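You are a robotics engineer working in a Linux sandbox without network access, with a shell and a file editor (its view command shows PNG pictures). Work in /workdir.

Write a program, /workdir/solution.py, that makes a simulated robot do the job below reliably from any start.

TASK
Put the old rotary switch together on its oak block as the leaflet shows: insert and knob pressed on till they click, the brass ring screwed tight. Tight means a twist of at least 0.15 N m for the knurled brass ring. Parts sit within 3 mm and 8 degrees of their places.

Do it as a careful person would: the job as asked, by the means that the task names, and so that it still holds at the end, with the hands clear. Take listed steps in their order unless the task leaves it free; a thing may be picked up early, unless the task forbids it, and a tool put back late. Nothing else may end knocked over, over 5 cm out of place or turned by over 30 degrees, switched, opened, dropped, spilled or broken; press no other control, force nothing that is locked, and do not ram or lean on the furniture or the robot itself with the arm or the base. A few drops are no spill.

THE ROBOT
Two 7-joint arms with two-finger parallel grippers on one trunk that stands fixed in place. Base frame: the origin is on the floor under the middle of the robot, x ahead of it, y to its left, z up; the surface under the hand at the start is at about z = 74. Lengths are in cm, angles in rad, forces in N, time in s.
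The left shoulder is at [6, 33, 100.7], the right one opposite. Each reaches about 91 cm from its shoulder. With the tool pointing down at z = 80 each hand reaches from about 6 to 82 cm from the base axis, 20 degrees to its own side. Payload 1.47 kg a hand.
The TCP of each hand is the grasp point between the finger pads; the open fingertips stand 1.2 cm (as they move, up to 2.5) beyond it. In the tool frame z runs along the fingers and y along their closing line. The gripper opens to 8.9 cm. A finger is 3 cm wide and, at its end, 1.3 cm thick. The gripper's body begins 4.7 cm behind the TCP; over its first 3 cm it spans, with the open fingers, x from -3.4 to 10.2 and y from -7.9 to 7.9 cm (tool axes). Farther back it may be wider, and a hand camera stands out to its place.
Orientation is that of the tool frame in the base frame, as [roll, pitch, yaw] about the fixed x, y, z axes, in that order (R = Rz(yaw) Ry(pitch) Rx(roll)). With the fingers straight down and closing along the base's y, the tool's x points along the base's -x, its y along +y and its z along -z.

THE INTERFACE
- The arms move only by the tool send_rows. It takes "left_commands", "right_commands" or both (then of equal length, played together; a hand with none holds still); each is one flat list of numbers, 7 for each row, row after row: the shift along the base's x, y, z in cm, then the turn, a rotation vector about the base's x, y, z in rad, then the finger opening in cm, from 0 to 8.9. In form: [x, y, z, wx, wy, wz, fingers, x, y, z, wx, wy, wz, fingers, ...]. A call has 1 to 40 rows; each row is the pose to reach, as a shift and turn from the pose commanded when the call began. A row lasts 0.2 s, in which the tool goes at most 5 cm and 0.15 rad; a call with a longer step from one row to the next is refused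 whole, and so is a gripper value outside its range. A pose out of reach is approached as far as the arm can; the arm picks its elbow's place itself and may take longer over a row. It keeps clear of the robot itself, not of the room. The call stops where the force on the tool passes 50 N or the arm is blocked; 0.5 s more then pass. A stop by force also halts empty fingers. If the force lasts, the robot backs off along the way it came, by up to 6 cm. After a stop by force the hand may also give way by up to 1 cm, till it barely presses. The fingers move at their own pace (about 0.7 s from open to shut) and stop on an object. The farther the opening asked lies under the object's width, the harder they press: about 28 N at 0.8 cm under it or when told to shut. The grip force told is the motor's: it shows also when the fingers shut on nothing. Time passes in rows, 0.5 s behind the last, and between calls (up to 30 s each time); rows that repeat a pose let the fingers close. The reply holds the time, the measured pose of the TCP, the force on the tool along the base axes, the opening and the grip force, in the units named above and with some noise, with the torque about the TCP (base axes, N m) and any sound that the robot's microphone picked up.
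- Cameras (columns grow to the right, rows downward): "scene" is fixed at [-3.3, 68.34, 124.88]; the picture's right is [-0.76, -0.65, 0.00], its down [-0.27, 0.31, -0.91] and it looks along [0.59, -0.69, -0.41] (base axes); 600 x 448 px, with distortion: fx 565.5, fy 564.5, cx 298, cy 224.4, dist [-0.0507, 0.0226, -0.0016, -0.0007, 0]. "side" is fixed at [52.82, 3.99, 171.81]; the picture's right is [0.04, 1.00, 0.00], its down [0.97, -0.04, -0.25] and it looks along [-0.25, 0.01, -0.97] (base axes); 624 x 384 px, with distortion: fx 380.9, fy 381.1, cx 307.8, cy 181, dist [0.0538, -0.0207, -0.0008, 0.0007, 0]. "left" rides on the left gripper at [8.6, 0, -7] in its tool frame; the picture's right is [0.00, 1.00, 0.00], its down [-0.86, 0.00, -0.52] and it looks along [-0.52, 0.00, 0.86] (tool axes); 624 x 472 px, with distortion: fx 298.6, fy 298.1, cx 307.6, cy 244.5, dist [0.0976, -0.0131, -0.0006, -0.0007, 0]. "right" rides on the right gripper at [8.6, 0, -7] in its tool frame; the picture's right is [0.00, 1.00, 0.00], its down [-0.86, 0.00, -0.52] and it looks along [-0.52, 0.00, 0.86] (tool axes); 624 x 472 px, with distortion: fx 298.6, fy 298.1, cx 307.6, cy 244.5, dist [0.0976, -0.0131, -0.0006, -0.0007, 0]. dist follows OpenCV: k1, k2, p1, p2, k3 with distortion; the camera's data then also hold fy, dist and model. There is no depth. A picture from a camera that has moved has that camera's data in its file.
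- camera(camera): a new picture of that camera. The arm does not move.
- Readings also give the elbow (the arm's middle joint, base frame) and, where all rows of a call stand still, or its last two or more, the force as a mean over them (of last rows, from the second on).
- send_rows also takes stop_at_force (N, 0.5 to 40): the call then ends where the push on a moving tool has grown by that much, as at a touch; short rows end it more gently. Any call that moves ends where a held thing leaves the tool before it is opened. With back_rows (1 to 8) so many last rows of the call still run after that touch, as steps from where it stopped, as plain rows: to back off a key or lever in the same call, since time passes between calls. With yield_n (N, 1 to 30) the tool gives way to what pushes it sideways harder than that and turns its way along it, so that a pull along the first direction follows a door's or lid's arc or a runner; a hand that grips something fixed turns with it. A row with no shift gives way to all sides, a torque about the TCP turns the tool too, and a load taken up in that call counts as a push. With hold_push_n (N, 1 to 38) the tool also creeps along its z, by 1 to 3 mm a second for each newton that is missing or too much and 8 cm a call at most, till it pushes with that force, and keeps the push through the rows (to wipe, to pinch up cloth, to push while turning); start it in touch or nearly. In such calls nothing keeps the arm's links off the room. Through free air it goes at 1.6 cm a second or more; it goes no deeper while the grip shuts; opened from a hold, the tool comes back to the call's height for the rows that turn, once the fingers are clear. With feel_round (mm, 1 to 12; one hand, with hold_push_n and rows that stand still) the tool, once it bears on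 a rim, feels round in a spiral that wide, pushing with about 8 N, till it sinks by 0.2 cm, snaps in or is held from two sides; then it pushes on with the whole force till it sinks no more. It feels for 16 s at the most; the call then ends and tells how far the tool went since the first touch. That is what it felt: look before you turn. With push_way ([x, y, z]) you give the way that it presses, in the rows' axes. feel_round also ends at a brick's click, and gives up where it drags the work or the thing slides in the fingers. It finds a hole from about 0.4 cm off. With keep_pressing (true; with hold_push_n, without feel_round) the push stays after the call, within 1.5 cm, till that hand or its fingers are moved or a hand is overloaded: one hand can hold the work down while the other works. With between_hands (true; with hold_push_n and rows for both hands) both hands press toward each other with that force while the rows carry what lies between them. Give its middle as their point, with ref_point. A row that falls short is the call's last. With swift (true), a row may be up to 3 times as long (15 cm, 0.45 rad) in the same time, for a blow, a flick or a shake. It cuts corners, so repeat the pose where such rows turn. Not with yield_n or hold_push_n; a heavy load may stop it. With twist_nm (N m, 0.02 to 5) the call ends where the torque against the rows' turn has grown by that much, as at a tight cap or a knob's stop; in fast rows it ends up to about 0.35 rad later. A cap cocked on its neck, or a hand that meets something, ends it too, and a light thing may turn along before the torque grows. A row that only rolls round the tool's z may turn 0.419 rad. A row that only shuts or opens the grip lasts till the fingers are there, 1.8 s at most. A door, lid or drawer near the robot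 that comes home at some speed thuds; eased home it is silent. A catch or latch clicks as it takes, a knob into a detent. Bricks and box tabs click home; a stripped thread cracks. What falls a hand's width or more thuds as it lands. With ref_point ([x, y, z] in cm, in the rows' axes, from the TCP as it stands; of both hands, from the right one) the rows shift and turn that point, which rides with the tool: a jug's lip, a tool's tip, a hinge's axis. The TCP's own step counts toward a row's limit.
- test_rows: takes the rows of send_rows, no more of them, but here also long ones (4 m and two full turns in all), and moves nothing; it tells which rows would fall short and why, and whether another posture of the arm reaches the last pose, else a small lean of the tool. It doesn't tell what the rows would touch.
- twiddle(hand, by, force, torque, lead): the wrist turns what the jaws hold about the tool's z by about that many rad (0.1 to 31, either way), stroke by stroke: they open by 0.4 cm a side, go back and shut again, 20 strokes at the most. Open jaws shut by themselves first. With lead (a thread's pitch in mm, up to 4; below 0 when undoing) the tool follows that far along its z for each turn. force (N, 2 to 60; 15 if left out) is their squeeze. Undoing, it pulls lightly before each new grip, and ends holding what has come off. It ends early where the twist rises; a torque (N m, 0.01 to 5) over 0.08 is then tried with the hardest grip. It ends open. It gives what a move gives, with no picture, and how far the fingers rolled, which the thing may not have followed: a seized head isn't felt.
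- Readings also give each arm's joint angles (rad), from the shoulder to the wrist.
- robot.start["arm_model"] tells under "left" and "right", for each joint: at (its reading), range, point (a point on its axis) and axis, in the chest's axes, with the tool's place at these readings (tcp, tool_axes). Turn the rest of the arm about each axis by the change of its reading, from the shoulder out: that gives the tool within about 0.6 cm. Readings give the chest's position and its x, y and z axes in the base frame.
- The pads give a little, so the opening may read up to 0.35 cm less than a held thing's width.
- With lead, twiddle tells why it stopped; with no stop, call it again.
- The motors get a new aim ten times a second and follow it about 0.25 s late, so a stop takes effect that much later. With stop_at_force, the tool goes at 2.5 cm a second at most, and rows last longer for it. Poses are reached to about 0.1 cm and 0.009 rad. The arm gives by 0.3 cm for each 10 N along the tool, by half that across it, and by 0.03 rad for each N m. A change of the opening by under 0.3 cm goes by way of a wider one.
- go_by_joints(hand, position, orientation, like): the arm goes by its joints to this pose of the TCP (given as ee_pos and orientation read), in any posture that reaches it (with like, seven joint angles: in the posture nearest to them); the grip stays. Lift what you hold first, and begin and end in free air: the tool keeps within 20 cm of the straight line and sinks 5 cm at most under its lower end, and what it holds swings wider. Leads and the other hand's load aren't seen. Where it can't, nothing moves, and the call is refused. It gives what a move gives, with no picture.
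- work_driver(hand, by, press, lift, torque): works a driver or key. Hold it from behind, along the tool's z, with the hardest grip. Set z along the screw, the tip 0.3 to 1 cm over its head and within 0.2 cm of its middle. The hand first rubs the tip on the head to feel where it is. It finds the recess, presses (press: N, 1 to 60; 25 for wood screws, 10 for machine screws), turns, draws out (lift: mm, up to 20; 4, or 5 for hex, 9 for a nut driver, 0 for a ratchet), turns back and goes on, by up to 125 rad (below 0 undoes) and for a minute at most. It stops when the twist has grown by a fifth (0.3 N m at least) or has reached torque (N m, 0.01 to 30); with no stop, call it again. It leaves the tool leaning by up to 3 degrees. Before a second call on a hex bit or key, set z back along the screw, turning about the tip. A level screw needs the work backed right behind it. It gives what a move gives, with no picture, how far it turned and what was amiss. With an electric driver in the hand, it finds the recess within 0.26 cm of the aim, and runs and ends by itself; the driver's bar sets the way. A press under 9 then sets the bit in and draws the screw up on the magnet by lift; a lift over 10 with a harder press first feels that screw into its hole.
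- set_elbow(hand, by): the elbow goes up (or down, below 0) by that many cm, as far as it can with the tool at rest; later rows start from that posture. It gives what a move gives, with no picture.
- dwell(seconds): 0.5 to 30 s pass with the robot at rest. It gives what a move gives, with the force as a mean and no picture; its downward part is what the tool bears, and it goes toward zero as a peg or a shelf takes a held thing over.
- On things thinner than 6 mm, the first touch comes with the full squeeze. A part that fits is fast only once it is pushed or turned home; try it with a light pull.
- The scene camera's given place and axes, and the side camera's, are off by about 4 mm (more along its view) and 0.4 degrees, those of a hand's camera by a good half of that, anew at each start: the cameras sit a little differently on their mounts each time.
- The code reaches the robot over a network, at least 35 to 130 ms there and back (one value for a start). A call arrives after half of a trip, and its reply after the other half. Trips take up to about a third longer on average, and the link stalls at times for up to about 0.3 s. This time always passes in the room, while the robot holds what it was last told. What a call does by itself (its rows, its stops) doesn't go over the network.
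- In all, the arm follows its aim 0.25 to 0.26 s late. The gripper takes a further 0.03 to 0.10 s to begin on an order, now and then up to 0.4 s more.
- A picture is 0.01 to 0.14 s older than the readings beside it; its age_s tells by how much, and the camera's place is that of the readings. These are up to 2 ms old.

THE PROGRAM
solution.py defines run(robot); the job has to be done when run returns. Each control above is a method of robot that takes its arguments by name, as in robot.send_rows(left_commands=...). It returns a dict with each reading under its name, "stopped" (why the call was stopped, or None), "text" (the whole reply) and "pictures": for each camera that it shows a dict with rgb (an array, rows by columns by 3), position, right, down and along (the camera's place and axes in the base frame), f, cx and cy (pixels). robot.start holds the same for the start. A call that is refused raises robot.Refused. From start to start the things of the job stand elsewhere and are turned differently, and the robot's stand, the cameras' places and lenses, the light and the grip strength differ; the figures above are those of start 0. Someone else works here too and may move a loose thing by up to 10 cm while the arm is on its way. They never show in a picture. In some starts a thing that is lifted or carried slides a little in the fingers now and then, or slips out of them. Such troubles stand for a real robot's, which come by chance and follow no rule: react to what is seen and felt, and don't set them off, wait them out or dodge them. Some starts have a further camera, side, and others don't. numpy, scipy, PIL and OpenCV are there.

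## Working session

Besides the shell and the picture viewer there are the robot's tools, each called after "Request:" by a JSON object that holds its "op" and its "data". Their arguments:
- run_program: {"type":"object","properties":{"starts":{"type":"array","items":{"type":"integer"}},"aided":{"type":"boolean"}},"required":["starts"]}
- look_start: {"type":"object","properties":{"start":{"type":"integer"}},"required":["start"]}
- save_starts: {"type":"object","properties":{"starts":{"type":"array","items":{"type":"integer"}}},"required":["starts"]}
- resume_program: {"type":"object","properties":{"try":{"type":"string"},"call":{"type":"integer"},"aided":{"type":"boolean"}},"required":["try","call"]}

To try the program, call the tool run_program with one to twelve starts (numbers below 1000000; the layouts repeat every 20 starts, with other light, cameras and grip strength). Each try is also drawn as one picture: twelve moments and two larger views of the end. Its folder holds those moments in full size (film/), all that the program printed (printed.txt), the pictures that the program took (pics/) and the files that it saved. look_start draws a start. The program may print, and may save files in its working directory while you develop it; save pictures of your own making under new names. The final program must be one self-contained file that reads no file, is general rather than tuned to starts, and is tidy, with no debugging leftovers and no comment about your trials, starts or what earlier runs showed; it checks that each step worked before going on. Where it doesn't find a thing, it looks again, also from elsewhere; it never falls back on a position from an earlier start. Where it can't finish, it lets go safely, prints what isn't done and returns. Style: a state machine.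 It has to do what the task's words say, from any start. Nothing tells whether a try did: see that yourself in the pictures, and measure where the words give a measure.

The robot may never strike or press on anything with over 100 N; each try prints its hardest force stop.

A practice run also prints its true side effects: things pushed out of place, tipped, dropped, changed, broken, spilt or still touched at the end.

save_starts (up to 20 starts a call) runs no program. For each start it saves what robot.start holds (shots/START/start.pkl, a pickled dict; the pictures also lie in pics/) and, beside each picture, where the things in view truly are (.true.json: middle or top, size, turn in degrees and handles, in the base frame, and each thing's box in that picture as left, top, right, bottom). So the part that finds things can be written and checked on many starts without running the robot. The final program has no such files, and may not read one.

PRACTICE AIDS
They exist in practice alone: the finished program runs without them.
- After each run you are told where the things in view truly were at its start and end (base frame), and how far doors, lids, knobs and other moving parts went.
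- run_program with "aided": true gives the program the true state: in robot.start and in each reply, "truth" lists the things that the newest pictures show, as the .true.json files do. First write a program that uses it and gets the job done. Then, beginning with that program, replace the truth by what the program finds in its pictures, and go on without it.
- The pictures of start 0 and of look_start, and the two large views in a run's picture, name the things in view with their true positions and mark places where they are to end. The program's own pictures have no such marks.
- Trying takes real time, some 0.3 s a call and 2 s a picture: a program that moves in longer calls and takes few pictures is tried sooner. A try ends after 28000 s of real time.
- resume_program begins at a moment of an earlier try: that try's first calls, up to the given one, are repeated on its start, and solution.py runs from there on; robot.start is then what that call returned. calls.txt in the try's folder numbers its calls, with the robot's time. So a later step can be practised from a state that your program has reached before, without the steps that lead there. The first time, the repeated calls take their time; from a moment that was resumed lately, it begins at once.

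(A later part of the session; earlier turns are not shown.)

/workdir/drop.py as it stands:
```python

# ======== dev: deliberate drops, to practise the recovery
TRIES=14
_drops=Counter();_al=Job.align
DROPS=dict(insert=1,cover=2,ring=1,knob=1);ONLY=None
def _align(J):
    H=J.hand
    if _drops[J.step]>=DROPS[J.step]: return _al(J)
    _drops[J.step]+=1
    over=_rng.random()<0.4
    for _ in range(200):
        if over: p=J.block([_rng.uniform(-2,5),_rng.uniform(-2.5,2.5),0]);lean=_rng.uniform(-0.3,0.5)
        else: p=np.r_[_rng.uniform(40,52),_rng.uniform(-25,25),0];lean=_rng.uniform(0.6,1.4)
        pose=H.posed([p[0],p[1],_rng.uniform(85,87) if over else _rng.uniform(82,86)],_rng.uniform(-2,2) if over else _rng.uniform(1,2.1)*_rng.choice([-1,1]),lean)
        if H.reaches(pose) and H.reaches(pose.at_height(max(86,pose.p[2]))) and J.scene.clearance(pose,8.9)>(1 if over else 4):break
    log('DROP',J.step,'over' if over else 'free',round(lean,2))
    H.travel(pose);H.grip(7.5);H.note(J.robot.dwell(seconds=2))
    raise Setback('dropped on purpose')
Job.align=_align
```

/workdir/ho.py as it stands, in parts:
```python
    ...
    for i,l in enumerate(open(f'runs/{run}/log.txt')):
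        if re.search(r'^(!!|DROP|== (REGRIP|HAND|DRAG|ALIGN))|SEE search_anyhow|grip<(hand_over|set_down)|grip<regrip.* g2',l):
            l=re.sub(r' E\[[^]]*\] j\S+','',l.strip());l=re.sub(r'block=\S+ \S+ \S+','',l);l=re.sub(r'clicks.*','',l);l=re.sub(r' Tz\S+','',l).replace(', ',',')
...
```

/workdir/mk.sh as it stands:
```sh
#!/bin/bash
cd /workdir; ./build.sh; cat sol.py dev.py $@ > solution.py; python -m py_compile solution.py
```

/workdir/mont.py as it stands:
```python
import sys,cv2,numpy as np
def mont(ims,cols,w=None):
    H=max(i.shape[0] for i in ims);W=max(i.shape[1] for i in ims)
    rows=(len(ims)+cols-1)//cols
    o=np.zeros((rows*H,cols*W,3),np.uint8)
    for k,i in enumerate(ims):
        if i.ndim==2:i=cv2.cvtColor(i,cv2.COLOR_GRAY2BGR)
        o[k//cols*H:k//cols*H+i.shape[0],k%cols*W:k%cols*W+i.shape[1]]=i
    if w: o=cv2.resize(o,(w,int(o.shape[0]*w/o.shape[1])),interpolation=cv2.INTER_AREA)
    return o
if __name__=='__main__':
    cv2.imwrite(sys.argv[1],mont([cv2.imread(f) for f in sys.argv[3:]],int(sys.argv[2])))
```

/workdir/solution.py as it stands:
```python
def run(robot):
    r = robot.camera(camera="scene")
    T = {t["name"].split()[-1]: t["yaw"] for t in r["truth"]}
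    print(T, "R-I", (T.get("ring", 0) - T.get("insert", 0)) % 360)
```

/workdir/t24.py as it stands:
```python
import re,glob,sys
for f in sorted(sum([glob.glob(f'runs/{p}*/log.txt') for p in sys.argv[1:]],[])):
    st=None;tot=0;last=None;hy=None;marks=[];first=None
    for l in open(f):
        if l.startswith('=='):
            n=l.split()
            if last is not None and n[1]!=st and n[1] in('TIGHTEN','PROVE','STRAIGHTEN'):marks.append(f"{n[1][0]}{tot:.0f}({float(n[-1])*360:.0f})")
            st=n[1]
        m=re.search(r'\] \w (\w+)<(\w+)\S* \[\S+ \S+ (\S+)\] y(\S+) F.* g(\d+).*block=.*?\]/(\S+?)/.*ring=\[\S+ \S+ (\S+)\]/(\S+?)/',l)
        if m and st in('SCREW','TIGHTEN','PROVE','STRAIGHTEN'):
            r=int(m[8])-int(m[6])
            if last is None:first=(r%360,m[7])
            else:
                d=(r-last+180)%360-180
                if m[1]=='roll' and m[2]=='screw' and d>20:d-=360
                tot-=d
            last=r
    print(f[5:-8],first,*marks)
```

Request:
{"op": "resume_program", "data": {"try": "064_start527", "call": 247, "aided": true}}

```text
start 527: the program ran to its end; ended at 399 s after 1 calls; force stops 0; side effects: none; picture: runs/069_start527/film.png
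truly, at the start (base frame, cm): oak switch block middle [47.7, -9.1, 75.5], turned 65.0 degrees; round switch cover middle [46.6, -24.7, 75.3], turned -19.0 degrees; porcelain switch insert middle [41.4, 6.0, 76.4], turned -90.0 degrees; knurled brass ring middle [52.1, 4.0, 74.4], turned 2.0 degrees; cream wing knob middle [31.3, -1.5, 75.2], turned -6.0 degrees; switch leaflet middle [73.2, 5.9, 87.3], turned -94.0 degrees; two-hole fuse cover middle [40.0, 46.0, 75.8], turned -8.0 degrees; porcelain fuse cap middle [54.0, 49.0, 75.6], turned 90.0 degrees
truly, at the end (base frame, cm): oak switch block middle [49.3, -9.7, 75.5], turned 49.0 degrees; round switch cover middle [46.5, -12.9, 77.4], turned -102.0 degrees; knurled brass ring middle [46.5, -12.9, 79.2], turned -72.0 degrees; cream wing knob middle [46.5, -12.9, 81.1], turned 52.0 degrees; switch leaflet middle [73.2, 5.9, 87.3], turned -94.0 degrees; two-hole fuse cover middle [40.0, 46.0, 75.8], turned -8.0 degrees; porcelain fuse cap middle [54.0, 49.0, 75.6], turned 90.0 degrees; slate fuse board middle [44.0, 67.0, 77.1], turned -92.0 degrees
{'block': 49.0, 'cover': -8.0, 'insert': -131.0, 'ring': -72.0, 'knob': 52.0, 'leaflet': -94.0, 'cap': 90.0, 'board': -92.0} R-I 59.0
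```

Request:
{"op": "resume_program", "data": {"try": "064_start527", "call": 264, "aided": true}}

```text
start 527: the program ran to its end; ended at 434 s after 1 calls; force stops 0; side effects: none; picture: runs/070_start527/film.png
truly, at the start (base frame, cm): oak switch block middle [47.7, -9.1, 75.5], turned 65.0 degrees; round switch cover middle [46.6, -24.7, 75.3], turned -19.0 degrees; porcelain switch insert middle [41.4, 6.0, 76.4], turned -90.0 degrees; knurled brass ring middle [52.1, 4.0, 74.4], turned 2.0 degrees; cream wing knob middle [31.3, -1.5, 75.2], turned -6.0 degrees; switch leaflet middle [73.2, 5.9, 87.3], turned -94.0 degrees; two-hole fuse cover middle [40.0, 46.0, 75.8], turned -8.0 degrees; porcelain fuse cap middle [54.0, 49.0, 75.6], turned 90.0 degrees
truly, at the end (base frame, cm): oak switch block middle [49.3, -9.7, 75.5], turned 49.0 degrees; round switch cover middle [46.5, -12.9, 77.4], turned -102.0 degrees; knurled brass ring middle [46.5, -12.9, 79.2], turned -72.0 degrees; cream wing knob middle [46.5, -12.9, 81.1], turned 52.0 degrees; two-hole fuse cover middle [40.0, 46.0, 75.8], turned -8.0 degrees; porcelain fuse cap middle [54.0, 49.0, 75.6], turned 90.0 degrees; slate fuse board middle [44.0, 67.0, 77.1], turned -92.0 degrees
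{'block': 49.0, 'cover': -8.0, 'ring': -72.0, 'knob': 52.0, 'cap': 90.0, 'board': -92.0} R-I 288.0
```

```bash
cd /workdir && python t24.py 062; ./mk.sh drop.py; find runs -type d -name pics -not -path '*060_start510*' -prune -exec rm -rf {} +
```

```text
062_start502 (18, '79.3') T2048(2070) P2188(2250) S2189(2250)
062_start508 (132, '79.3') T2061(2070) P2195(2250) S2196(2250)
062_start510 (236, '79.3') T2068(2070) P2205(2250) S2205(2250)
062_start511 (322, '79.3') T2068(2070) P2207(2250) S2207(2250)
```

Request:
{"op": "run_program", "data": {"starts": [400,401,402,403,404,405,406,407,408,409], "aided": true}}

```text
start 400: the program ran to its end; ended at 1031 s after 673 calls; force stops 0; side effects: switch cover on the floor; picture: runs/071_start400/film.png
truly, at the start (base frame, cm): oak switch block middle [35.3, 6.5, 75.5], turned -89.0 degrees; round switch cover middle [47.0, -7.0, 75.3], turned -103.0 degrees; porcelain switch insert middle [27.0, 9.2, 76.4], turned 18.0 degrees; knurled brass ring middle [42.3, 6.8, 74.4], turned -22.0 degrees; cream wing knob middle [46.7, -18.6, 75.2], turned 126.0 degrees; switch leaflet middle [70.2, 11.7, 87.3], turned -81.0 degrees
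truly, at the end (base frame, cm): oak switch block middle [35.3, 6.5, 75.5], turned -89.0 degrees; round switch cover middle [61.1, -9.9, 1.3], turned -50.0 degrees; porcelain switch insert middle [35.2, 10.8, 78.5], turned 91.0 degrees; knurled brass ring middle [42.3, 6.8, 74.4], turned -22.0 degrees; cream wing knob middle [45.9, -20.1, 75.2], turned 90.0 degrees; two-hole fuse cover middle [35.0, 56.0, 75.8], turned -8.0 degrees; porcelain fuse cap middle [49.0, 59.0, 75.6], turned 90.0 degrees
insert: dropped on purpose
cover: dropped on purpose
cover: dropped on purpose
cover: the cover is nowhere to be seen
cover: the cover is nowhere to be seen
Not done: cover, ring, screw, knob, check
sounds {'heard': 2, 'snap': 1, 'thud': 1} real 1174 sim 1030.5 pics 139

start 401: the program ran to its end; ended at 1205 s after 745 calls; force stops 0; side effects: none; picture: runs/071_start401/film.png
truly, at the start (base frame, cm): oak switch block middle [42.5, -4.0, 75.5], turned -29.0 degrees; round switch cover middle [41.9, -17.8, 75.3], turned -92.0 degrees; porcelain switch insert middle [38.7, 8.3, 76.4], turned -94.0 degrees; knurled brass ring middle [30.0, 0.0, 74.4], turned 71.0 degrees; cream wing knob middle [30.9, -14.9, 75.2], turned 178.0 degrees; switch leaflet middle [68.9, 8.2, 87.3], turned -94.0 degrees
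truly, at the end (base frame, cm): oak switch block middle [42.1, -5.3, 75.5], turned -36.0 degrees; round switch cover middle [38.6, -2.8, 77.4], turned -124.0 degrees; porcelain switch insert middle [38.6, -2.7, 78.5], turned -36.0 degrees; knurled brass ring middle [38.6, -2.7, 79.2], turned -106.0 degrees; cream wing knob middle [38.6, -2.7, 81.0], turned -37.0 degrees; two-hole fuse cover middle [35.0, 56.0, 75.8], turned -8.0 degrees
insert: dropped on purpose
cover: dropped on purpose
cover: dropped on purpose
ring: dropped on purpose
ring: the ring slides over its thread, so it is upside down
ring: it found no way there; nothing moved
knob: dropped on purpose
The switch is put together.
sounds {'heard': 3, 'snap': 2, 'thud': 1} real 1545 sim 1205.3 pics 136

start 402: the program ran to its end; ended at 1039 s after 652 calls; force stops 0; side effects: none; picture: runs/071_start402/film.png
truly, at the start (base frame, cm): oak switch block middle [51.5, 5.6, 75.5], turned 68.0 degrees; round switch cover middle [45.4, -19.7, 75.3], turned 96.0 degrees; porcelain switch insert middle [39.6, -7.5, 76.4], turned 20.0 degrees; knurled brass ring middle [50.5, 21.0, 74.4], turned -42.0 degrees; cream wing knob middle [37.7, 2.4, 75.2], turned -109.0 degrees; two-hole fuse cover middle [45.0, 46.0, 75.8], turned -8.0 degrees; switch leaflet middle [77.4, -6.1, 87.3], turned -80.0 degrees; porcelain fuse cap middle [59.0, 49.0, 75.6], turned 90.0 degrees
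truly, at the end (base frame, cm): oak switch block middle [51.9, 5.2, 75.5], turned 57.0 degrees; round switch cover middle [49.6, 1.6, 77.4], turned 62.0 degrees; porcelain switch insert middle [49.6, 1.6, 78.5], turned -123.0 degrees; knurled brass ring middle [49.6, 1.6, 79.2], turned 137.0 degrees; cream wing knob middle [49.6, 1.6, 81.0], turned 56.0 degrees; two-hole fuse cover middle [45.0, 46.0, 75.8], turned -8.0 degrees
insert: dropped on purpose
cover: dropped on purpose
cover: dropped on purpose
ring: dropped on purpose
ring: the ring slides over its thread, so it is upside down
ring: stopped in row 5 (left hand): the held thing left the tool; the commanded pose is now the measured one
knob: dropped on purpose
The switch is put together.
sounds {'heard': 2, 'snap': 2} real 1350 sim 1039.0 pics 131

start 403: the program ran to its end; ended at 1102 s after 703 calls; force stops 0; side effects: none; picture: runs/071_start403/film.png
truly, at the start (base frame, cm): oak switch block middle [51.4, -7.1, 75.5], turned -14.0 degrees; round switch cover middle [56.9, 6.7, 75.3], turned 157.0 degrees; porcelain switch insert middle [58.6, 24.4, 76.4], turned 143.0 degrees; knurled brass ring middle [31.3, 29.7, 74.4], turned -167.0 degrees; cream wing knob middle [37.6, -15.4, 75.2], turned -56.0 degrees; switch leaflet middle [75.4, 7.6, 87.3], turned -88.0 degrees; two-hole fuse cover middle [40.0, 56.0, 75.8], turned -8.0 degrees; porcelain fuse cap middle [54.0, 59.0, 75.6], turned 90.0 degrees
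truly, at the end (base frame, cm): oak switch block middle [52.3, -6.9, 75.5], turned -23.0 degrees; round switch cover middle [48.3, -5.3, 77.4], turned -1.0 degrees; porcelain switch insert middle [48.3, -5.3, 78.5], turned -24.0 degrees; knurled brass ring middle [48.3, -5.3, 79.2], turned 140.0 degrees; cream wing knob middle [48.3, -5.3, 81.0], turned 159.0 degrees; two-hole fuse cover middle [40.0, 56.0, 75.8], turned -8.0 degrees; porcelain fuse cap middle [54.0, 59.0, 75.6], turned 90.0 degrees
insert: the pictures of the block disagree
insert: dropped on purpose
cover: dropped on purpose
cover: dropped on purpose
ring: dropped on purpose
ring: the ring slides over its thread, so it is upside down
knob: dropped on purpose
The switch is put together.
sounds {'heard': 4, 'snap': 3, 'pop': 1} real 1373 sim 1102.4 pics 147

start 404: the program ran to its end; ended at 1165 s after 727 calls; force stops 0; side effects: none; picture: runs/071_start404/film.png
truly, at the start (base frame, cm): oak switch block middle [53.2, -14.9, 75.5], turned -80.0 degrees; round switch cover middle [42.0, -36.2, 75.3], turned -94.0 degrees; porcelain switch insert middle [36.2, -7.8, 76.4], turned -18.0 degrees; knurled brass ring middle [36.3, 6.7, 74.4], turned 171.0 degrees; cream wing knob middle [41.4, -16.7, 75.2], turned 142.0 degrees; switch leaflet middle [72.8, -8.0, 87.3], turned -100.0 degrees
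truly, at the end (base frame, cm): oak switch block middle [52.9, -15.7, 75.5], turned -92.0 degrees; round switch cover middle [53.0, -11.4, 77.4], turned 115.0 degrees; porcelain switch insert middle [53.0, -11.4, 78.5], turned -92.0 degrees; knurled brass ring middle [53.0, -11.4, 79.2], turned 75.0 degrees; cream wing knob middle [53.0, -11.4, 81.0], turned 88.0 degrees; two-hole fuse cover middle [40.0, 41.0, 75.8], turned -8.0 degrees; porcelain fuse cap middle [54.0, 44.0, 75.6], turned 90.0 degrees; slate fuse board middle [44.0, 62.0, 77.1], turned -92.0 degrees
insert: dropped on purpose
cover: dropped on purpose
cover: dropped on purpose
ring: dropped on purpose
ring: the ring slides over its thread, so it is upside down
knob: dropped on purpose
The switch is put together.
sounds {'heard': 2, 'snap': 2} real 1389 sim 1164.6 pics 140

start 405: the program ran to its end; ended at 1076 s after 633 calls; force stops 3, the hardest at 50 N; side effects: switch cover is still touched; switch ring is still touched; picture: runs/071_start405/film.png
truly, at the start (base frame, cm): oak switch block middle [31.6, -6.4, 75.5], turned -83.0 degrees; round switch cover middle [33.4, -22.8, 75.3], turned -30.0 degrees; porcelain switch insert middle [40.5, -0.9, 76.4], turned 131.0 degrees; knurled brass ring middle [49.9, -24.6, 74.4], turned -104.0 degrees; cream wing knob middle [39.9, -10.0, 75.2], turned -92.0 degrees; switch leaflet middle [64.1, 1.0, 87.3], turned -93.0 degrees
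truly, at the end (base frame, cm): oak switch block middle [47.4, 11.2, 75.5], turned 132.0 degrees; round switch cover middle [46.5, 4.5, 77.2], turned -106.0 degrees; porcelain switch insert middle [46.4, 4.4, 78.3], turned -53.0 degrees; knurled brass ring middle [46.4, 4.4, 79.6], turned 145.0 degrees; cream wing knob middle [37.6, -19.1, 74.8], turned -16.0 degrees; switch leaflet middle [64.1, 1.0, 87.3], turned -93.0 degrees; two-hole fuse cover middle [35.0, 46.0, 75.8], turned -8.0 degrees; porcelain fuse cap middle [49.0, 49.0, 75.6], turned 90.0 degrees
insert: stopped (right hand): the held thing left the tool; the commanded pose is now the measured one
cover: the fingers met something
cover: dropped on purpose
cover: dropped on purpose
ring: dropped on purpose
ring: the ring slides over its thread, so it is upside down
ring: stopped in row 5 (right hand): the held thing left the tool; the commanded pose is now the measured one
ring: stopped in row 3 (right hand): the held thing left the tool; the commanded pose is now the measured one
ring: the block is not under the hand
ring: stopped in row 5 (right hand): the force on the tool passed its limit at 50 N (the readings are from after the stop); the commanded pose is now the measured one
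ring: found no footing for the ring
ring: found no footing for the ring
ring: found no footing for the ring
ring: found no footing for the ring
ring: found no footing for the ring
ring: stopped in row 4 (right hand): the force on the tool passed its limit at 50 N (the readings are from after the stop); the commanded pose is now the measured one
ring: found no footing for the ring
ring: stopped in row 4 (right hand): the force on the tool passed its limit at 50 N (the readings are from after the stop); the commanded pose is now the measured one
letting go: found no footing for the ring
letting go: found no footing for the ring
letting go: found no footing for the ring
Not done: ring, screw, knob, check
sounds {'heard': 2, 'snap': 1, 'pop': 1} real 1434 sim 1076.3 pics 128

start 406: the program ran to its end; ended at 1240 s after 819 calls; force stops 0; side effects: switch insert on the floor; fuse board leaflet was pushed out of place; picture: runs/071_start406/film.png
truly, at the start (base frame, cm): oak switch block middle [40.6, -6.4, 75.5], turned 101.0 degrees; round switch cover middle [44.7, -26.3, 75.3], turned -176.0 degrees; porcelain switch insert middle [52.1, 5.0, 76.4], turned 90.0 degrees; knurled brass ring middle [51.7, -17.2, 74.4], turned 51.0 degrees; cream wing knob middle [53.0, -24.1, 75.2], turned -178.0 degrees; switch leaflet middle [69.2, -21.2, 87.3], turned -83.0 degrees
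truly, at the end (base frame, cm): oak switch block middle [40.6, -6.4, 75.5], turned 101.0 degrees; round switch cover middle [44.7, -26.3, 75.3], turned -176.0 degrees; porcelain switch insert middle [36.2, -34.4, 1.4], turned -32.0 degrees; knurled brass ring middle [51.7, -17.2, 74.4], turned 51.0 degrees; cream wing knob middle [53.0, -24.1, 75.2], turned -178.0 degrees; two-hole fuse cover middle [40.0, 41.0, 75.8], turned -8.0 degrees; porcelain fuse cap middle [54.0, 43.9, 75.6], turned 91.0 degrees; slate fuse board middle [44.0, 62.0, 77.1], turned -92.0 degrees
insert: dropped on purpose
insert: the insert is nowhere to be seen
insert: the fingers met something
insert: the insert is nowhere to be seen
Not done: insert, cover, ring, screw, knob, check
sounds {'heard': 1, 'thud': 2} real 1369 sim 1240.2 pics 197

start 407: the program ran to its end; ended at 1016 s after 650 calls; force stops 0; side effects: none; picture: runs/071_start407/film.png
truly, at the start (base frame, cm): oak switch block middle [47.7, -9.1, 75.5], turned 65.0 degrees; round switch cover middle [46.6, -24.7, 75.3], turned -19.0 degrees; porcelain switch insert middle [41.4, 6.0, 76.4], turned -90.0 degrees; knurled brass ring middle [52.1, 4.0, 74.4], turned 2.0 degrees; cream wing knob middle [31.3, -1.5, 75.2], turned -6.0 degrees; switch leaflet middle [73.2, 5.9, 87.3], turned -94.0 degrees; two-hole fuse cover middle [40.0, 46.0, 75.8], turned -8.0 degrees; porcelain fuse cap middle [54.0, 49.0, 75.6], turned 90.0 degrees
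truly, at the end (base frame, cm): oak switch block middle [47.7, -9.0, 75.5], turned 65.0 degrees; round switch cover middle [47.0, -28.5, 75.3], turned -4.0 degrees; porcelain switch insert middle [71.8, -56.8, 75.4], turned -57.0 degrees; knurled brass ring middle [52.1, 4.0, 74.4], turned 2.0 degrees; cream wing knob middle [31.3, -1.5, 75.2], turned -6.0 degrees; two-hole fuse cover middle [40.0, 46.0, 75.8], turned -8.0 degrees; porcelain fuse cap middle [54.0, 49.0, 75.6], turned 90.0 degrees; slate fuse board middle [44.0, 67.0, 77.1], turned -92.0 degrees
insert: dropped on purpose
insert: the insert is nowhere to be seen
insert: the insert is nowhere to be seen
Not done: insert, cover, ring, screw, knob, check
sounds {} real 1105 sim 1015.8 pics 134

start 408: the program ran to its end; ended at 712 s after 416 calls; force stops 0; side effects: none; picture: runs/071_start408/film.png
truly, at the start (base frame, cm): oak switch block middle [38.9, -19.6, 75.5], turned 52.0 degrees; round switch cover middle [46.6, 1.2, 75.3], turned 136.0 degrees; porcelain switch insert middle [38.3, 13.8, 76.4], turned -161.0 degrees; knurled brass ring middle [57.4, 21.6, 74.4], turned -32.0 degrees; cream wing knob middle [38.7, 0.2, 75.2], turned -114.0 degrees; switch leaflet middle [72.6, 8.3, 87.3], turned -87.0 degrees
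truly, at the end (base frame, cm): oak switch block middle [38.9, -19.6, 75.5], turned 52.0 degrees; round switch cover middle [46.4, 1.9, 75.3], turned 132.0 degrees; porcelain switch insert middle [40.4, -1.2, 75.5], turned -23.0 degrees; knurled brass ring middle [57.4, 21.6, 74.4], turned -32.0 degrees; cream wing knob middle [38.0, 1.3, 75.2], turned -131.0 degrees; two-hole fuse cover middle [40.0, 61.0, 75.8], turned -8.0 degrees
insert: dropped on purpose
insert: the fingers met something
insert: the fingers met something
insert: the fingers met something
insert: the fingers met something
insert: the fingers met something
insert: the fingers met something
insert: the fingers met something
insert: the fingers met something
insert: the fingers met something
insert: the fingers met something
insert: the fingers met something
insert: the fingers met something
insert: the fingers met something
Not done: insert, cover, ring, screw, knob, check
sounds {} real 830 sim 711.9 pics 90

start 409: the program ran to its end; ended at 949 s after 624 calls; force stops 0; side effects: none; picture: runs/071_start409/film.png
truly, at the start (base frame, cm): oak switch block middle [53.3, 4.1, 75.5], turned -139.0 degrees; round switch cover middle [39.1, -5.8, 75.3], turned -75.0 degrees; porcelain switch insert middle [37.2, 3.8, 76.4], turned 124.0 degrees; knurled brass ring middle [31.4, -11.6, 74.4], turned -177.0 degrees; cream wing knob middle [30.7, -0.3, 75.2], turned 97.0 degrees; switch leaflet middle [74.5, -8.2, 87.3], turned -95.0 degrees
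truly, at the end (base frame, cm): oak switch block middle [53.3, 4.1, 75.5], turned -139.0 degrees; round switch cover middle [39.1, -5.8, 75.3], turned -75.0 degrees; porcelain switch insert middle [64.3, 2.0, 75.4], turned -4.0 degrees; knurled brass ring middle [31.4, -11.6, 74.4], turned -177.0 degrees; cream wing knob middle [30.7, -0.3, 75.2], turned 97.0 degrees; two-hole fuse cover middle [40.0, 51.0, 75.8], turned -8.0 degrees
insert: dropped on purpose
insert: the insert is nowhere to be seen
insert: the insert is nowhere to be seen
Not done: insert, cover, ring, screw, knob, check
sounds {} real 1041 sim 948.9 pics 129
```

```bash
cd /workdir && cp sol_063.py solution.py; python t24.py 071; cat pr.sh; for s in 400 405 406 407 408 409; do echo "#### $s"; grep -E '^==|^!!|SEE search_anyhow|^DROP' runs/071_start$s/log.txt | cut -c1-150 | awk '{printf "%s | ", $0} END{print ""}' | sed 's/clicks [0-9-]* turns [0-9.]*//g; s/== //g; s/SEE search_anyhow/any/g; s/the commanded pose is now the measured one//g; s/  */ /g' | cut -c1-3800; done
```

```text
071_start400 None
071_start401 (344, '79.3') T2068(2070) P2215(2250) S2214(2250)
071_start402 (119, '79.3') T2061(2070) P2199(2250) S2199(2250)
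071_start403 (212, '79.3') T2067(2070) P2209(2250) S2209(2250)
071_start404 (209, '79.3') T2061(2070) P2202(2250) S2202(2250)
071_start405 None
071_start406 None
071_start407 None
071_start408 None
071_start409 None
#!/bin/bash
# pr.sh run from to
sed -e 's/<run//' -e 's/\.0\([],]\)/\1/g' -e 's/, /,/g' $1/printed.txt | sed -n "/$2/,/$3/p" | cut -c1-${4:-200}
#### 400
SURVEY insert | LOCATE insert | CALIBRATE insert | LOCATE insert | GRASP insert | LOCATE insert | DROP insert free 0.91 | !! insert: dropped on purpose | RECOVER insert | LOCATE insert | any insert True [0.95, 0.45, 0.42] <[46.7, -14.49, 76.79] 79.9> err=[-0.2, 2.21, 4.19]/74 | GRASP insert | REGRIP insert | SET_DOWN insert | LOCATE insert | any insert True [0.97, 0.88, 0.5] <[33.85, -11.08, 74.0] 10.9> err=[0.05, 0.02, 0.0]/-0 | GRASP insert | LOCATE insert | ALIGN insert | SEAT insert | INSPECT insert | LOCATE cover | GRASP cover | LOCATE cover | DROP cover free 0.94 | !! cover: dropped on purpose | RECOVER cover | LOCATE cover | any cover True [0.87, 0.87, 0.62] <[46.35, -13.87, 76.66] 0.2> err=[-0.05, 0.03, 2.66]/-18 | GRASP cover | REGRIP cover | HAND_OVER cover | SET_DOWN cover | LOCATE cover | any cover True [0.98, 0.98, 0.32] <[49.97, -4.01, 74.0] 7.3> err=[-0.03, -0.01, 0.0]/23 | GRASP cover | LOCATE cover | DROP cover over -0.27 | !! cover: dropped on purpose | RECOVER cover | LOCATE cover | any cover False [] | any cover False [] | any cover False [] | !! cover: the cover is nowhere to be seen | RECOVER cover | LOCATE cover | any cover False [] | any cover False [] | !! cover: the cover is nowhere to be seen | !! Not done: cover, ring, screw, knob, check | !! sounds {'heard': 2, 'snap': 1, 'thud': 1} real 1174 sim 1030.5 pics 139 | 
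#### 405
SURVEY insert | LOCATE insert | CALIBRATE insert | LOCATE insert | GRASP insert | LOCATE insert | GRASP insert | LOCATE insert | DROP insert over -0.22 | !! insert: stopped (right hand): the held thing left the tool; | RECOVER insert | LOCATE insert | any insert True [0.99, 0.39, 0.38] <[36.25, 1.43, 76.79] 51.5> err=[1.15, 1.73, 5.29]/-56 | GRASP insert | REGRIP insert | SET_DOWN insert | LOCATE insert | any insert True [0.97, 0.85, 0.45] <[46.44, 7.68, 74.0] 132.9> err=[0.04, -0.02, 0.0]/-0 | GRASP insert | LOCATE insert | ALIGN insert | SEAT insert | INSPECT insert | LOCATE cover | GRASP cover | !! cover: the fingers met something | RECOVER cover | LOCATE cover | any cover True [0.97, 0.97, 0.3] <[33.39, -22.75, 74.0] 7.5> err=[-0.01, 0.05, 0.0]/37 | GRASP cover | LOCATE cover | DROP cover free 0.86 | !! cover: dropped on purpose | RECOVER cover | LOCATE cover | any cover True [0.9, 0.9, 0.6] <[41.96, -22.2, 76.69] 2.4> err=[-0.04, 0.0, 2.69]/-8 | GRASP cover | REGRIP cover | HAND_OVER cover | SET_DOWN cover | LOCATE cover | any cover True [0.98, 0.98, 0.3] <[42.01, 3.9, 74.0] -4.5> err=[0.01, 0.0, 0.0]/-85 | GRASP cover | LOCATE cover | DROP cover free 0.72 | !! cover: dropped on purpose | RECOVER cover | LOCATE cover | any cover True [0.98, 0.98] <[47.98, 1.13, 74.0] 24.9> err=[-0.02, 0.03, 0.0]/-46 | GRASP cover | LOCATE cover | ALIGN cover | SEAT cover | INSPECT cover | LOCATE ring | GRASP ring | LOCATE ring | DROP ring over -0.12 | !! ring: dropped on purpose | RECOVER ring | LOCATE ring | any ring True [0.93, 0.93, 0.93] <[29.74, -8.64, 76.03] 37.8> err=[0.04, -0.04, 0.03]/-23 | GRASP ring | REGRIP ring | SET_DOWN ring | LOCATE ring | any ring True [0.91, 0.91, 0.91] <[45.7, 4.2, 74.0] -8.0> err=[0.0, 0.0, 0.0]/-42 | GRASP ring | LOCATE ring | ALIGN ring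 | SEAT ring | !! ring: the ring slides over its thread, so it is upside down | RECOVER ring | LOCATE ring | SET_DOWN ring | !! ring: stopped in row 5 (right hand): the held thing left the tool; | RECOVER ring | LOCATE ring | any ring True [0.92, 0.91, 0.91] <[45.66, 3.53, 74.9] 78.0> err=[0.06, 0.03, 0.9]/34 | GRASP ring | REGRIP ring | SET_DOWN ring | LOCATE ring | any ring True [0.93, 0.87, 0.85] <[47.47, 3.66, 75.34] -39.8> err=[-0.43, 0.16, 1.84]/73 | GRASP ring | REGRIP ring | SET_DOWN ring | LOCATE ring | any ring True [0.92, 0.92, 0.91] <[46.83, 7.71, 74.0] -9.9> err=[0.03, 0.01, 0.0]/70 | GRASP ring | LOCATE ring | ALIGN ring | !! ring: stopped in row 3 (right hand): the held thing left the tool; | RECOVER ring | LOCATE ring | any ring True [0.94, 0.94, 0.94] <[30.91, -2.2, 79.37] -2.5> err=[0.01, 0.0, 0.07]/56 | GRASP ring | LOCATE ring | ALIGN ring | !! ring: the block is not under the hand | RECOVER ring | LOCATE ring | SET_DOWN ring | !! ring: stopped in row 5 (right hand): the force on the tool passed its limit at 50 N (the readings are from after the stop); the commanded pose is n | RECOVER ring | LOCATE ring | SET_DOWN ring | !! ring: found no footing for the ring | RECOVER ring | LOCATE ring | SET_DOWN ring | !! ring: found no footing for the ring | RECOVER ring | LOCATE ring | SET_DOWN ring | !! ring: found no footing for the ring | RECOVER ring | LOCATE ring | SET_DOWN ring | !! ring: found no footing for the ring | RECOVER ring | LOCATE ring | SET_DOWN ring | !! ring: found no footing for the ring | RECOVER ring | LOCATE ring | SET_DOWN ring | !! ring: stopped in row 4 (right hand): the force on the tool passed its limit at 50 N (the readings are from after the stop); the commanded pose is n | RECOVER ring | LOCATE ring | SET_DOWN ring | !! ring: found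 no footing for the ring | RECOVER ring | LOCATE ring | SET_DOWN ring | !! ring: stopped in row 4 (right hand): the force on the tool passed its limit at 50 N (the readings are from after the stop); the co
#### 406
SURVEY insert | LOCATE insert | CALIBRATE insert | LOCATE insert | GRASP insert | LOCATE insert | DROP insert over 0.11 | !! insert: dropped on purpose | RECOVER insert | LOCATE insert | any insert False [0.31, 0.3, 0.26] | any insert False [] | any insert False [0.3, 0.28, 0.27] | any insert False [0.35, 0.33, 0.26] | any insert False [0.28, 0.26, 0.23] | any insert False [] | any insert False [] | any insert False [0.38, 0.33, 0.31] | any insert False [0.3, 0.29, 0.29] | any insert False [0.29, 0.22, 0.2] | any insert False [0.37, 0.32, 0.3] | any insert False [] | !! insert: the insert is nowhere to be seen | RECOVER insert | LOCATE insert | CALIBRATE insert | LOCATE insert | GRASP insert | REGRIP insert | !! insert: the fingers met something | RECOVER insert | LOCATE insert | any insert False [0.28, 0.28, 0.26] | any insert False [0.29, 0.24, 0.24] | any insert False [0.27, 0.26, 0.26] | any insert False [] | any insert False [0.33, 0.27, 0.27] | any insert False [] | any insert False [] | any insert False [0.36, 0.31, 0.3] | any insert False [0.38, 0.36, 0.32] | any insert False [0.31, 0.31, 0.3] | any insert False [0.22, 0.2, 0.2] | any insert False [] | !! insert: the insert is nowhere to be seen | !! Not done: insert, cover, ring, screw, knob, check | !! sounds {'heard': 1, 'thud': 2} real 1369 sim 1240.2 pics 197 | 
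#### 407
SURVEY insert | LOCATE insert | CALIBRATE insert | LOCATE insert | GRASP insert | LOCATE insert | DROP insert free 1.12 | !! insert: dropped on purpose | RECOVER insert | LOCATE insert | any insert False [] | any insert False [0.3, 0.26, 0.26] | any insert False [0.4, 0.38, 0.31] | any insert False [0.32, 0.27] | any insert False [0.23, 0.22, 0.21] | any insert False [0.28, 0.28, 0.27] | !! insert: the insert is nowhere to be seen | RECOVER insert | LOCATE insert | any insert False [] | any insert False [0.32, 0.31, 0.23] | any insert False [0.43, 0.43, 0.35] | any insert False [] | any insert False [0.25, 0.21, 0.17] | any insert False [0.39, 0.37, 0.33] | !! insert: the insert is nowhere to be seen | !! Not done: insert, cover, ring, screw, knob, check | !! sounds {} real 1105 sim 1015.8 pics 134 | 
#### 408
SURVEY insert | LOCATE insert | CALIBRATE insert | LOCATE insert | GRASP insert | LOCATE insert | DROP insert free 1.0 | !! insert: dropped on purpose | RECOVER insert | LOCATE insert | any insert True [0.98, 0.48, 0.44] <[39.12, -2.82, 76.78] 8.8> err=[-1.28, -1.62, 5.18]/32 | GRASP insert | REGRIP insert | !! insert: the fingers met something | RECOVER insert | LOCATE insert | any insert True [0.96, 0.48, 0.38] <[39.11, -2.82, 76.78] 90.1> err=[-1.29, -1.62, 5.18]/-67 | GRASP insert | REGRIP insert | !! insert: the fingers met something | RECOVER insert | LOCATE insert | any insert True [0.96, 0.41, 0.39] <[39.12, -2.82, 76.77] 97.2> err=[-1.28, -1.62, 5.17]/-60 | GRASP insert | REGRIP insert | !! insert: the fingers met something | RECOVER insert | LOCATE insert | any insert True [0.97, 0.39, 0.39] <[39.14, -2.83, 76.78] -145.5> err=[-1.26, -1.63, 5.18]/57 | GRASP insert | REGRIP insert | !! insert: the fingers met something | RECOVER insert | LOCATE insert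 | any insert True [0.97, 0.42, 0.4] <[39.12, -2.8, 76.78] 9.6> err=[-1.28, -1.6, 5.18]/33 | GRASP insert | REGRIP insert | !! insert: the fingers met something | RECOVER insert | LOCATE insert | any insert True [0.98, 0.42, 0.4] <[39.12, -2.84, 76.75] 9.2> err=[-1.28, -1.64, 5.15]/32 | GRASP insert | REGRIP insert | !! insert: the fingers met something | RECOVER insert | LOCATE insert | any insert True [0.96, 0.39, 0.38] <[39.11, -2.82, 76.77] -144.2> err=[-1.29, -1.62, 5.17]/59 | GRASP insert | REGRIP insert | !! insert: the fingers met something | RECOVER insert | LOCATE insert | any insert True [0.96, 0.42, 0.39] <[39.12, -2.83, 76.78] -145.4> err=[-1.28, -1.63, 5.18]/58 | GRASP insert | REGRIP insert | !! insert: the fingers met something | RECOVER insert | LOCATE insert | any insert True [0.97, 0.4, 0.4] <[39.12, -2.82, 76.77] -145.6> err=[-1.28, -1.62, 5.17]/57 | GRASP insert | REGRIP insert | !! insert: the fingers met something | RECOVER insert | LOCATE insert | any insert True [0.97, 0.4, 0.39] <[39.14, -2.82, 76.78] -145.2> err=[-1.26, -1.62, 5.18]/58 | GRASP insert | REGRIP insert | !! insert: the fingers met something | RECOVER insert | LOCATE insert | any insert True [0.96, 0.43, 0.42] <[39.11, -2.83, 76.76] -144.4> err=[-1.29, -1.63, 5.16]/59 | GRASP insert | REGRIP insert | !! insert: the fingers met something | RECOVER insert | LOCATE insert | any insert True [0.97, 0.41, 0.41] <[39.11, -2.83, 76.73] -142.7> err=[-1.29, -1.63, 5.13]/60 | GRASP insert | REGRIP insert | !! insert: the fingers met something | RECOVER insert | LOCATE insert | any insert True [0.97, 0.43, 0.42] <[39.13, -2.82, 76.79] -145.1> err=[-1.27, -1.62, 5.19]/58 | GRASP insert | REGRIP insert | !! insert: the fingers met something | !! Not done: insert, cover, ring, screw, knob, check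 | !! sounds {} real 830 sim 711.9 pics 90 | 
#### 409
SURVEY insert | LOCATE insert | CALIBRATE insert | LOCATE insert | GRASP insert | LOCATE insert | GRASP insert | LOCATE insert | DROP insert over -0.06 | !! insert: dropped on purpose | RECOVER insert | LOCATE insert | any insert False [] | any insert False [] | any insert False [] | any insert False [] | any insert False [] | any insert False [] | !! insert: the insert is nowhere to be seen | RECOVER insert | LOCATE insert | any insert False [] | any insert False [] | any insert False [] | any insert False [] | any insert False [] | any insert False [] | any insert False [] | !! insert: the insert is nowhere to be seen | !! Not done: insert, cover, ring, screw, knob, check | !! sounds {} real 1041 sim 948.9 pics 129 | 
```

View /workdir/runs/071_start405/film.png

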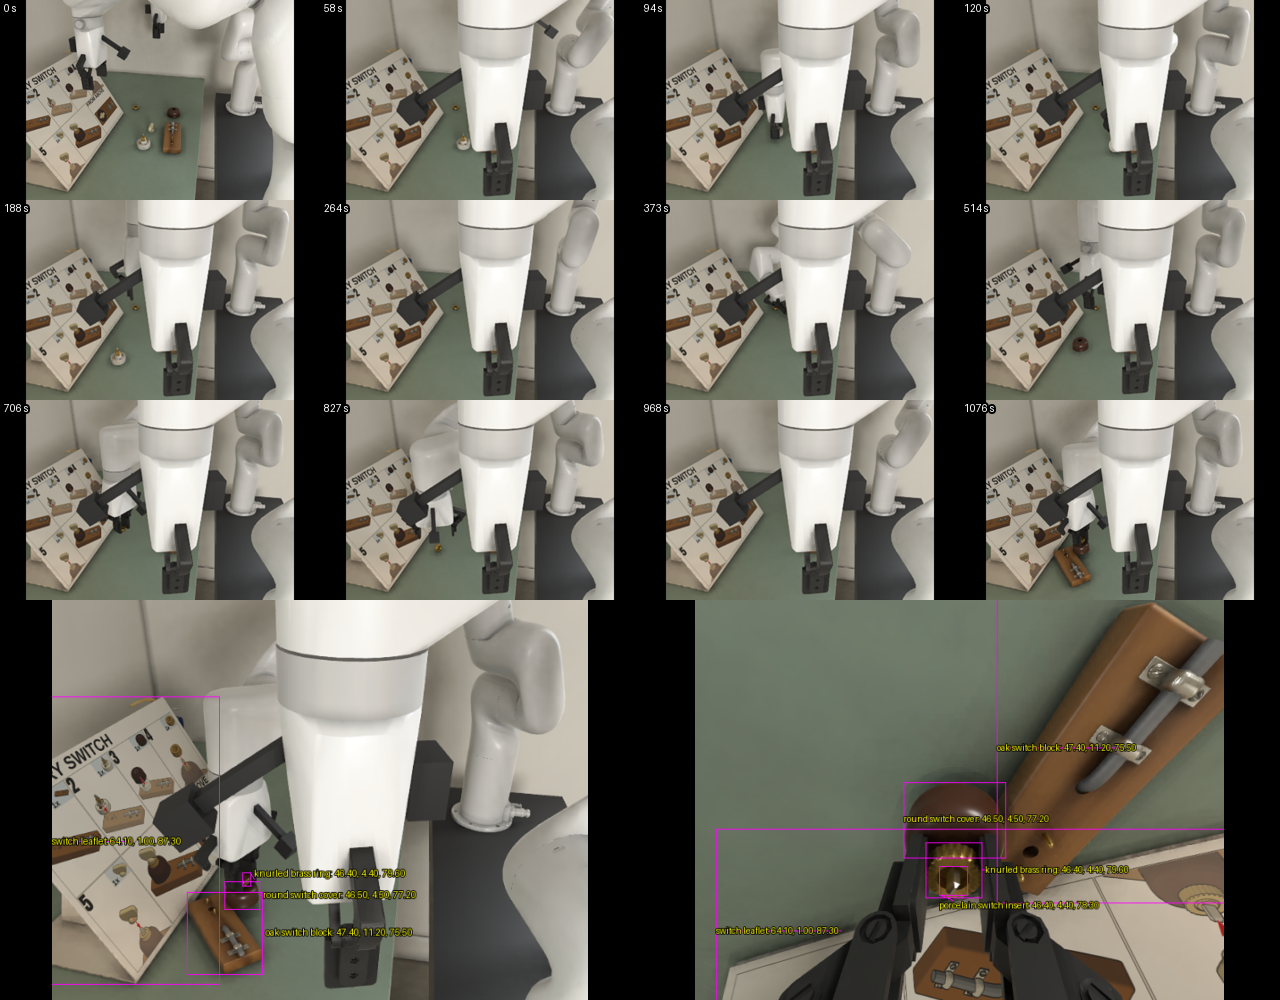

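```bash
cd /workdir && n=$(grep -n 'any.*30.91, -2.2' runs/071_start405/log.txt | cut -d: -f1); awk -v n=$n 'NR>=n-62 && NR<=n-44 || NR>=n && NR<=n+45' runs/071_start405/log.txt | cut -c1-230 | sed 's/E\[[^]]*\] j[-0-9.]*//'; echo; echo ==== 408; grep -n -m2 -B12 -A1 'fingers met' runs/071_start408/log.txt | cut -c1-250 | head -14; grep -m12 'SEE search ' runs/071_start408/log.txt; cat vv.py
```

```text
==== 408
100-  FIT search_anyhow insert 0.4 <[40.05, -0.03, 76.73] 13.9>
101-  FIT search_anyhow insert 0.41 <[39.36, 0.27, 76.21] -38.7>
102-  FIT search_anyhow insert 0.48 <[39.47, -3.05, 76.62] 48.5>
103-  FIT search_anyhow insert 0.44 <[38.23, -1.82, 76.71] 160.9>
104-  SEE search_anyhow insert True [0.98, 0.48, 0.44] <[39.12, -2.82, 76.78] 8.8>  err=[-1.28, -1.62, 5.18]/32
105-== GRASP insert clicks 0 turns 0.00
106-== REGRIP insert clicks 0 turns 0.00
107-  [117] r grip<regrip [39.78, -0.15, 85.98] y-86 F[-0.1, -0.2, -0.3] Tz0.0 o5.87 g0 E[13, -26, 129] j-0.9 block=[36.25, -22.99, 74.0]/52/0 insert=[40.4, -1.2, 71.6]/-23/123 
108-  [119] r swing<travel [40.27, -1.01, 85.97] y-119 F[0.3, 0.3, -0.1] Tz0.0 o5.87 g0 E[13, -26, 129] j-0.3 block=[36.25, -22.99, 74.0]/52/0 insert=[40.4, -1.2, 71.6]/-23/123 
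109-  [120] r swing<travel [40.28, -0.9, 86.03] y-119 F[0.5, 0.3, 0.0] Tz-0.01 o5.87 g0 E[18, -21, 125] j-0.2 block=[36.25, -22.99, 74.0]/52/0 insert=[40.4, -1.2, 71.6]/-23/123 
110-  [122] r swing<travel [40.28, -1.0, 86.05] y-119 F[-0.7, -0.5, 1.3] Tz-0.02 o5.87 g0 E[22, -15, 118] j-0.2 block=[36.25, -22.99, 74.0]/52/0 insert=[40.4, -1.2, 71.6]/-23/123 
111-  [127] r move<regrip [40.28, -1.02, 79.03] y-119 F[-1.0, -0.7, 1.2] Tz0.02 o5.87 g0 E[23, -14, 115] j-0.2 block=[36.25, -22.99, 74.0]/52/0 insert=[40.4, -1.2, 71.6]/-23/123 | stopped in row 20 (right hand): the force on the tool changed by as mu
112:!! insert: the fingers met something
113-== RECOVER insert clicks 0 turns 0.00
  SEE search block False []  
  SEE search cover False []  
  SEE search insert True [0.94] <[38.55, 13.83, 74.0] 18.9>  err=[0.25, 0.03, -0.0]/-0
  SEE search knob True [0.98, 0.98] <[38.99, 0.43, 74.0] 67.6>  err=[0.29, 0.23, -0.0]/2
  SEE search ring True [0.73] <[57.47, 21.61, 74.0] -10.5>  err=[0.07, 0.01, 0.0]/21
  SEE search block True [0.97] <[36.41, -23.2, 74.0] 51.6>  err=[0.16, -0.21, 0.0]/-0
  SEE search cover True [0.9] <[46.71, 0.73, 74.0] 11.5>  err=[0.11, -0.47, -0.0]/56
  SEE search block True [0.98] <[36.44, -22.98, 74.0] 51.6>  err=[0.19, 0.01, 0.0]/-0
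  SEE search block True [0.99] <[36.36, -22.95, 74.0] 51.6>  err=[0.1, 0.04, 0.0]/-0
  SEE search block True [0.92] <[36.17, -22.67, 74.0] 51.8>  err=[-0.09, 0.32, 0.0]/-0
  SEE search block True [0.94] <[36.05, -22.79, 74.0] 51.6>  err=[-0.2, 0.19, 0.0]/-0
  SEE search block True [0.96] <[36.0, -23.09, 74.0] 51.7>  err=[-0.25, -0.1, 0.0]/-0
"""vv.py RUN tags... : picture with outlines + colour classes"""
import sys,pickle,numpy as np,cv2,sol as M,off
from mont import mont
PAL=np.array([(60,120,60),(255,255,255),(170,220,230),(30,90,170),(30,30,90),(0,200,230),(200,60,0),(0,0,0)],np.uint8)
def load(run,tag):
    v=off.loadv(M,f'runs/{run}/v{int(tag):03d}.pkl');v.rgb=v.d['rgb'];v.hand.calibrated=True
    S=M.Scene();S.bodies={k:M.Pose(*b) for k,b in v.d['bodies'].items()};S.stack=v.d['stack'];S.missing=v.d['missing']
    v.held=v.d['held'] and M.Pose(*v.d['held'])
    return v,S
if __name__=='__main__':
    ims=[];cls='-c' in sys.argv;A=[a for a in sys.argv[2:] if a!='-c']
    for t in A:
        v,S=load(sys.argv[1],t);im=np.ascontiguousarray(v.rgb[...,::-1]);B=S.present
        if v.held:B[v.d['step']]=v.tool@v.held
        for n in B:
            for q in v.outline(n,B,5)[1]:cv2.circle(im,tuple(np.round(q).astype(int).tolist()),0,(255,0,255),-1)
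        cv2.putText(im,t+' '+v.d['who'],(5,18),0,.6,(0,255,255),1)
        ims+=[im]+([PAL[v.colours]] if cls else [])
    cv2.imwrite('tmp/g.png',mont(ims,min(len(ims),4 if len(ims)>4 else 2),1600 if len(ims)>4 else None))awk: fatal: cannot open file `859' for reading: No such file or directory
```

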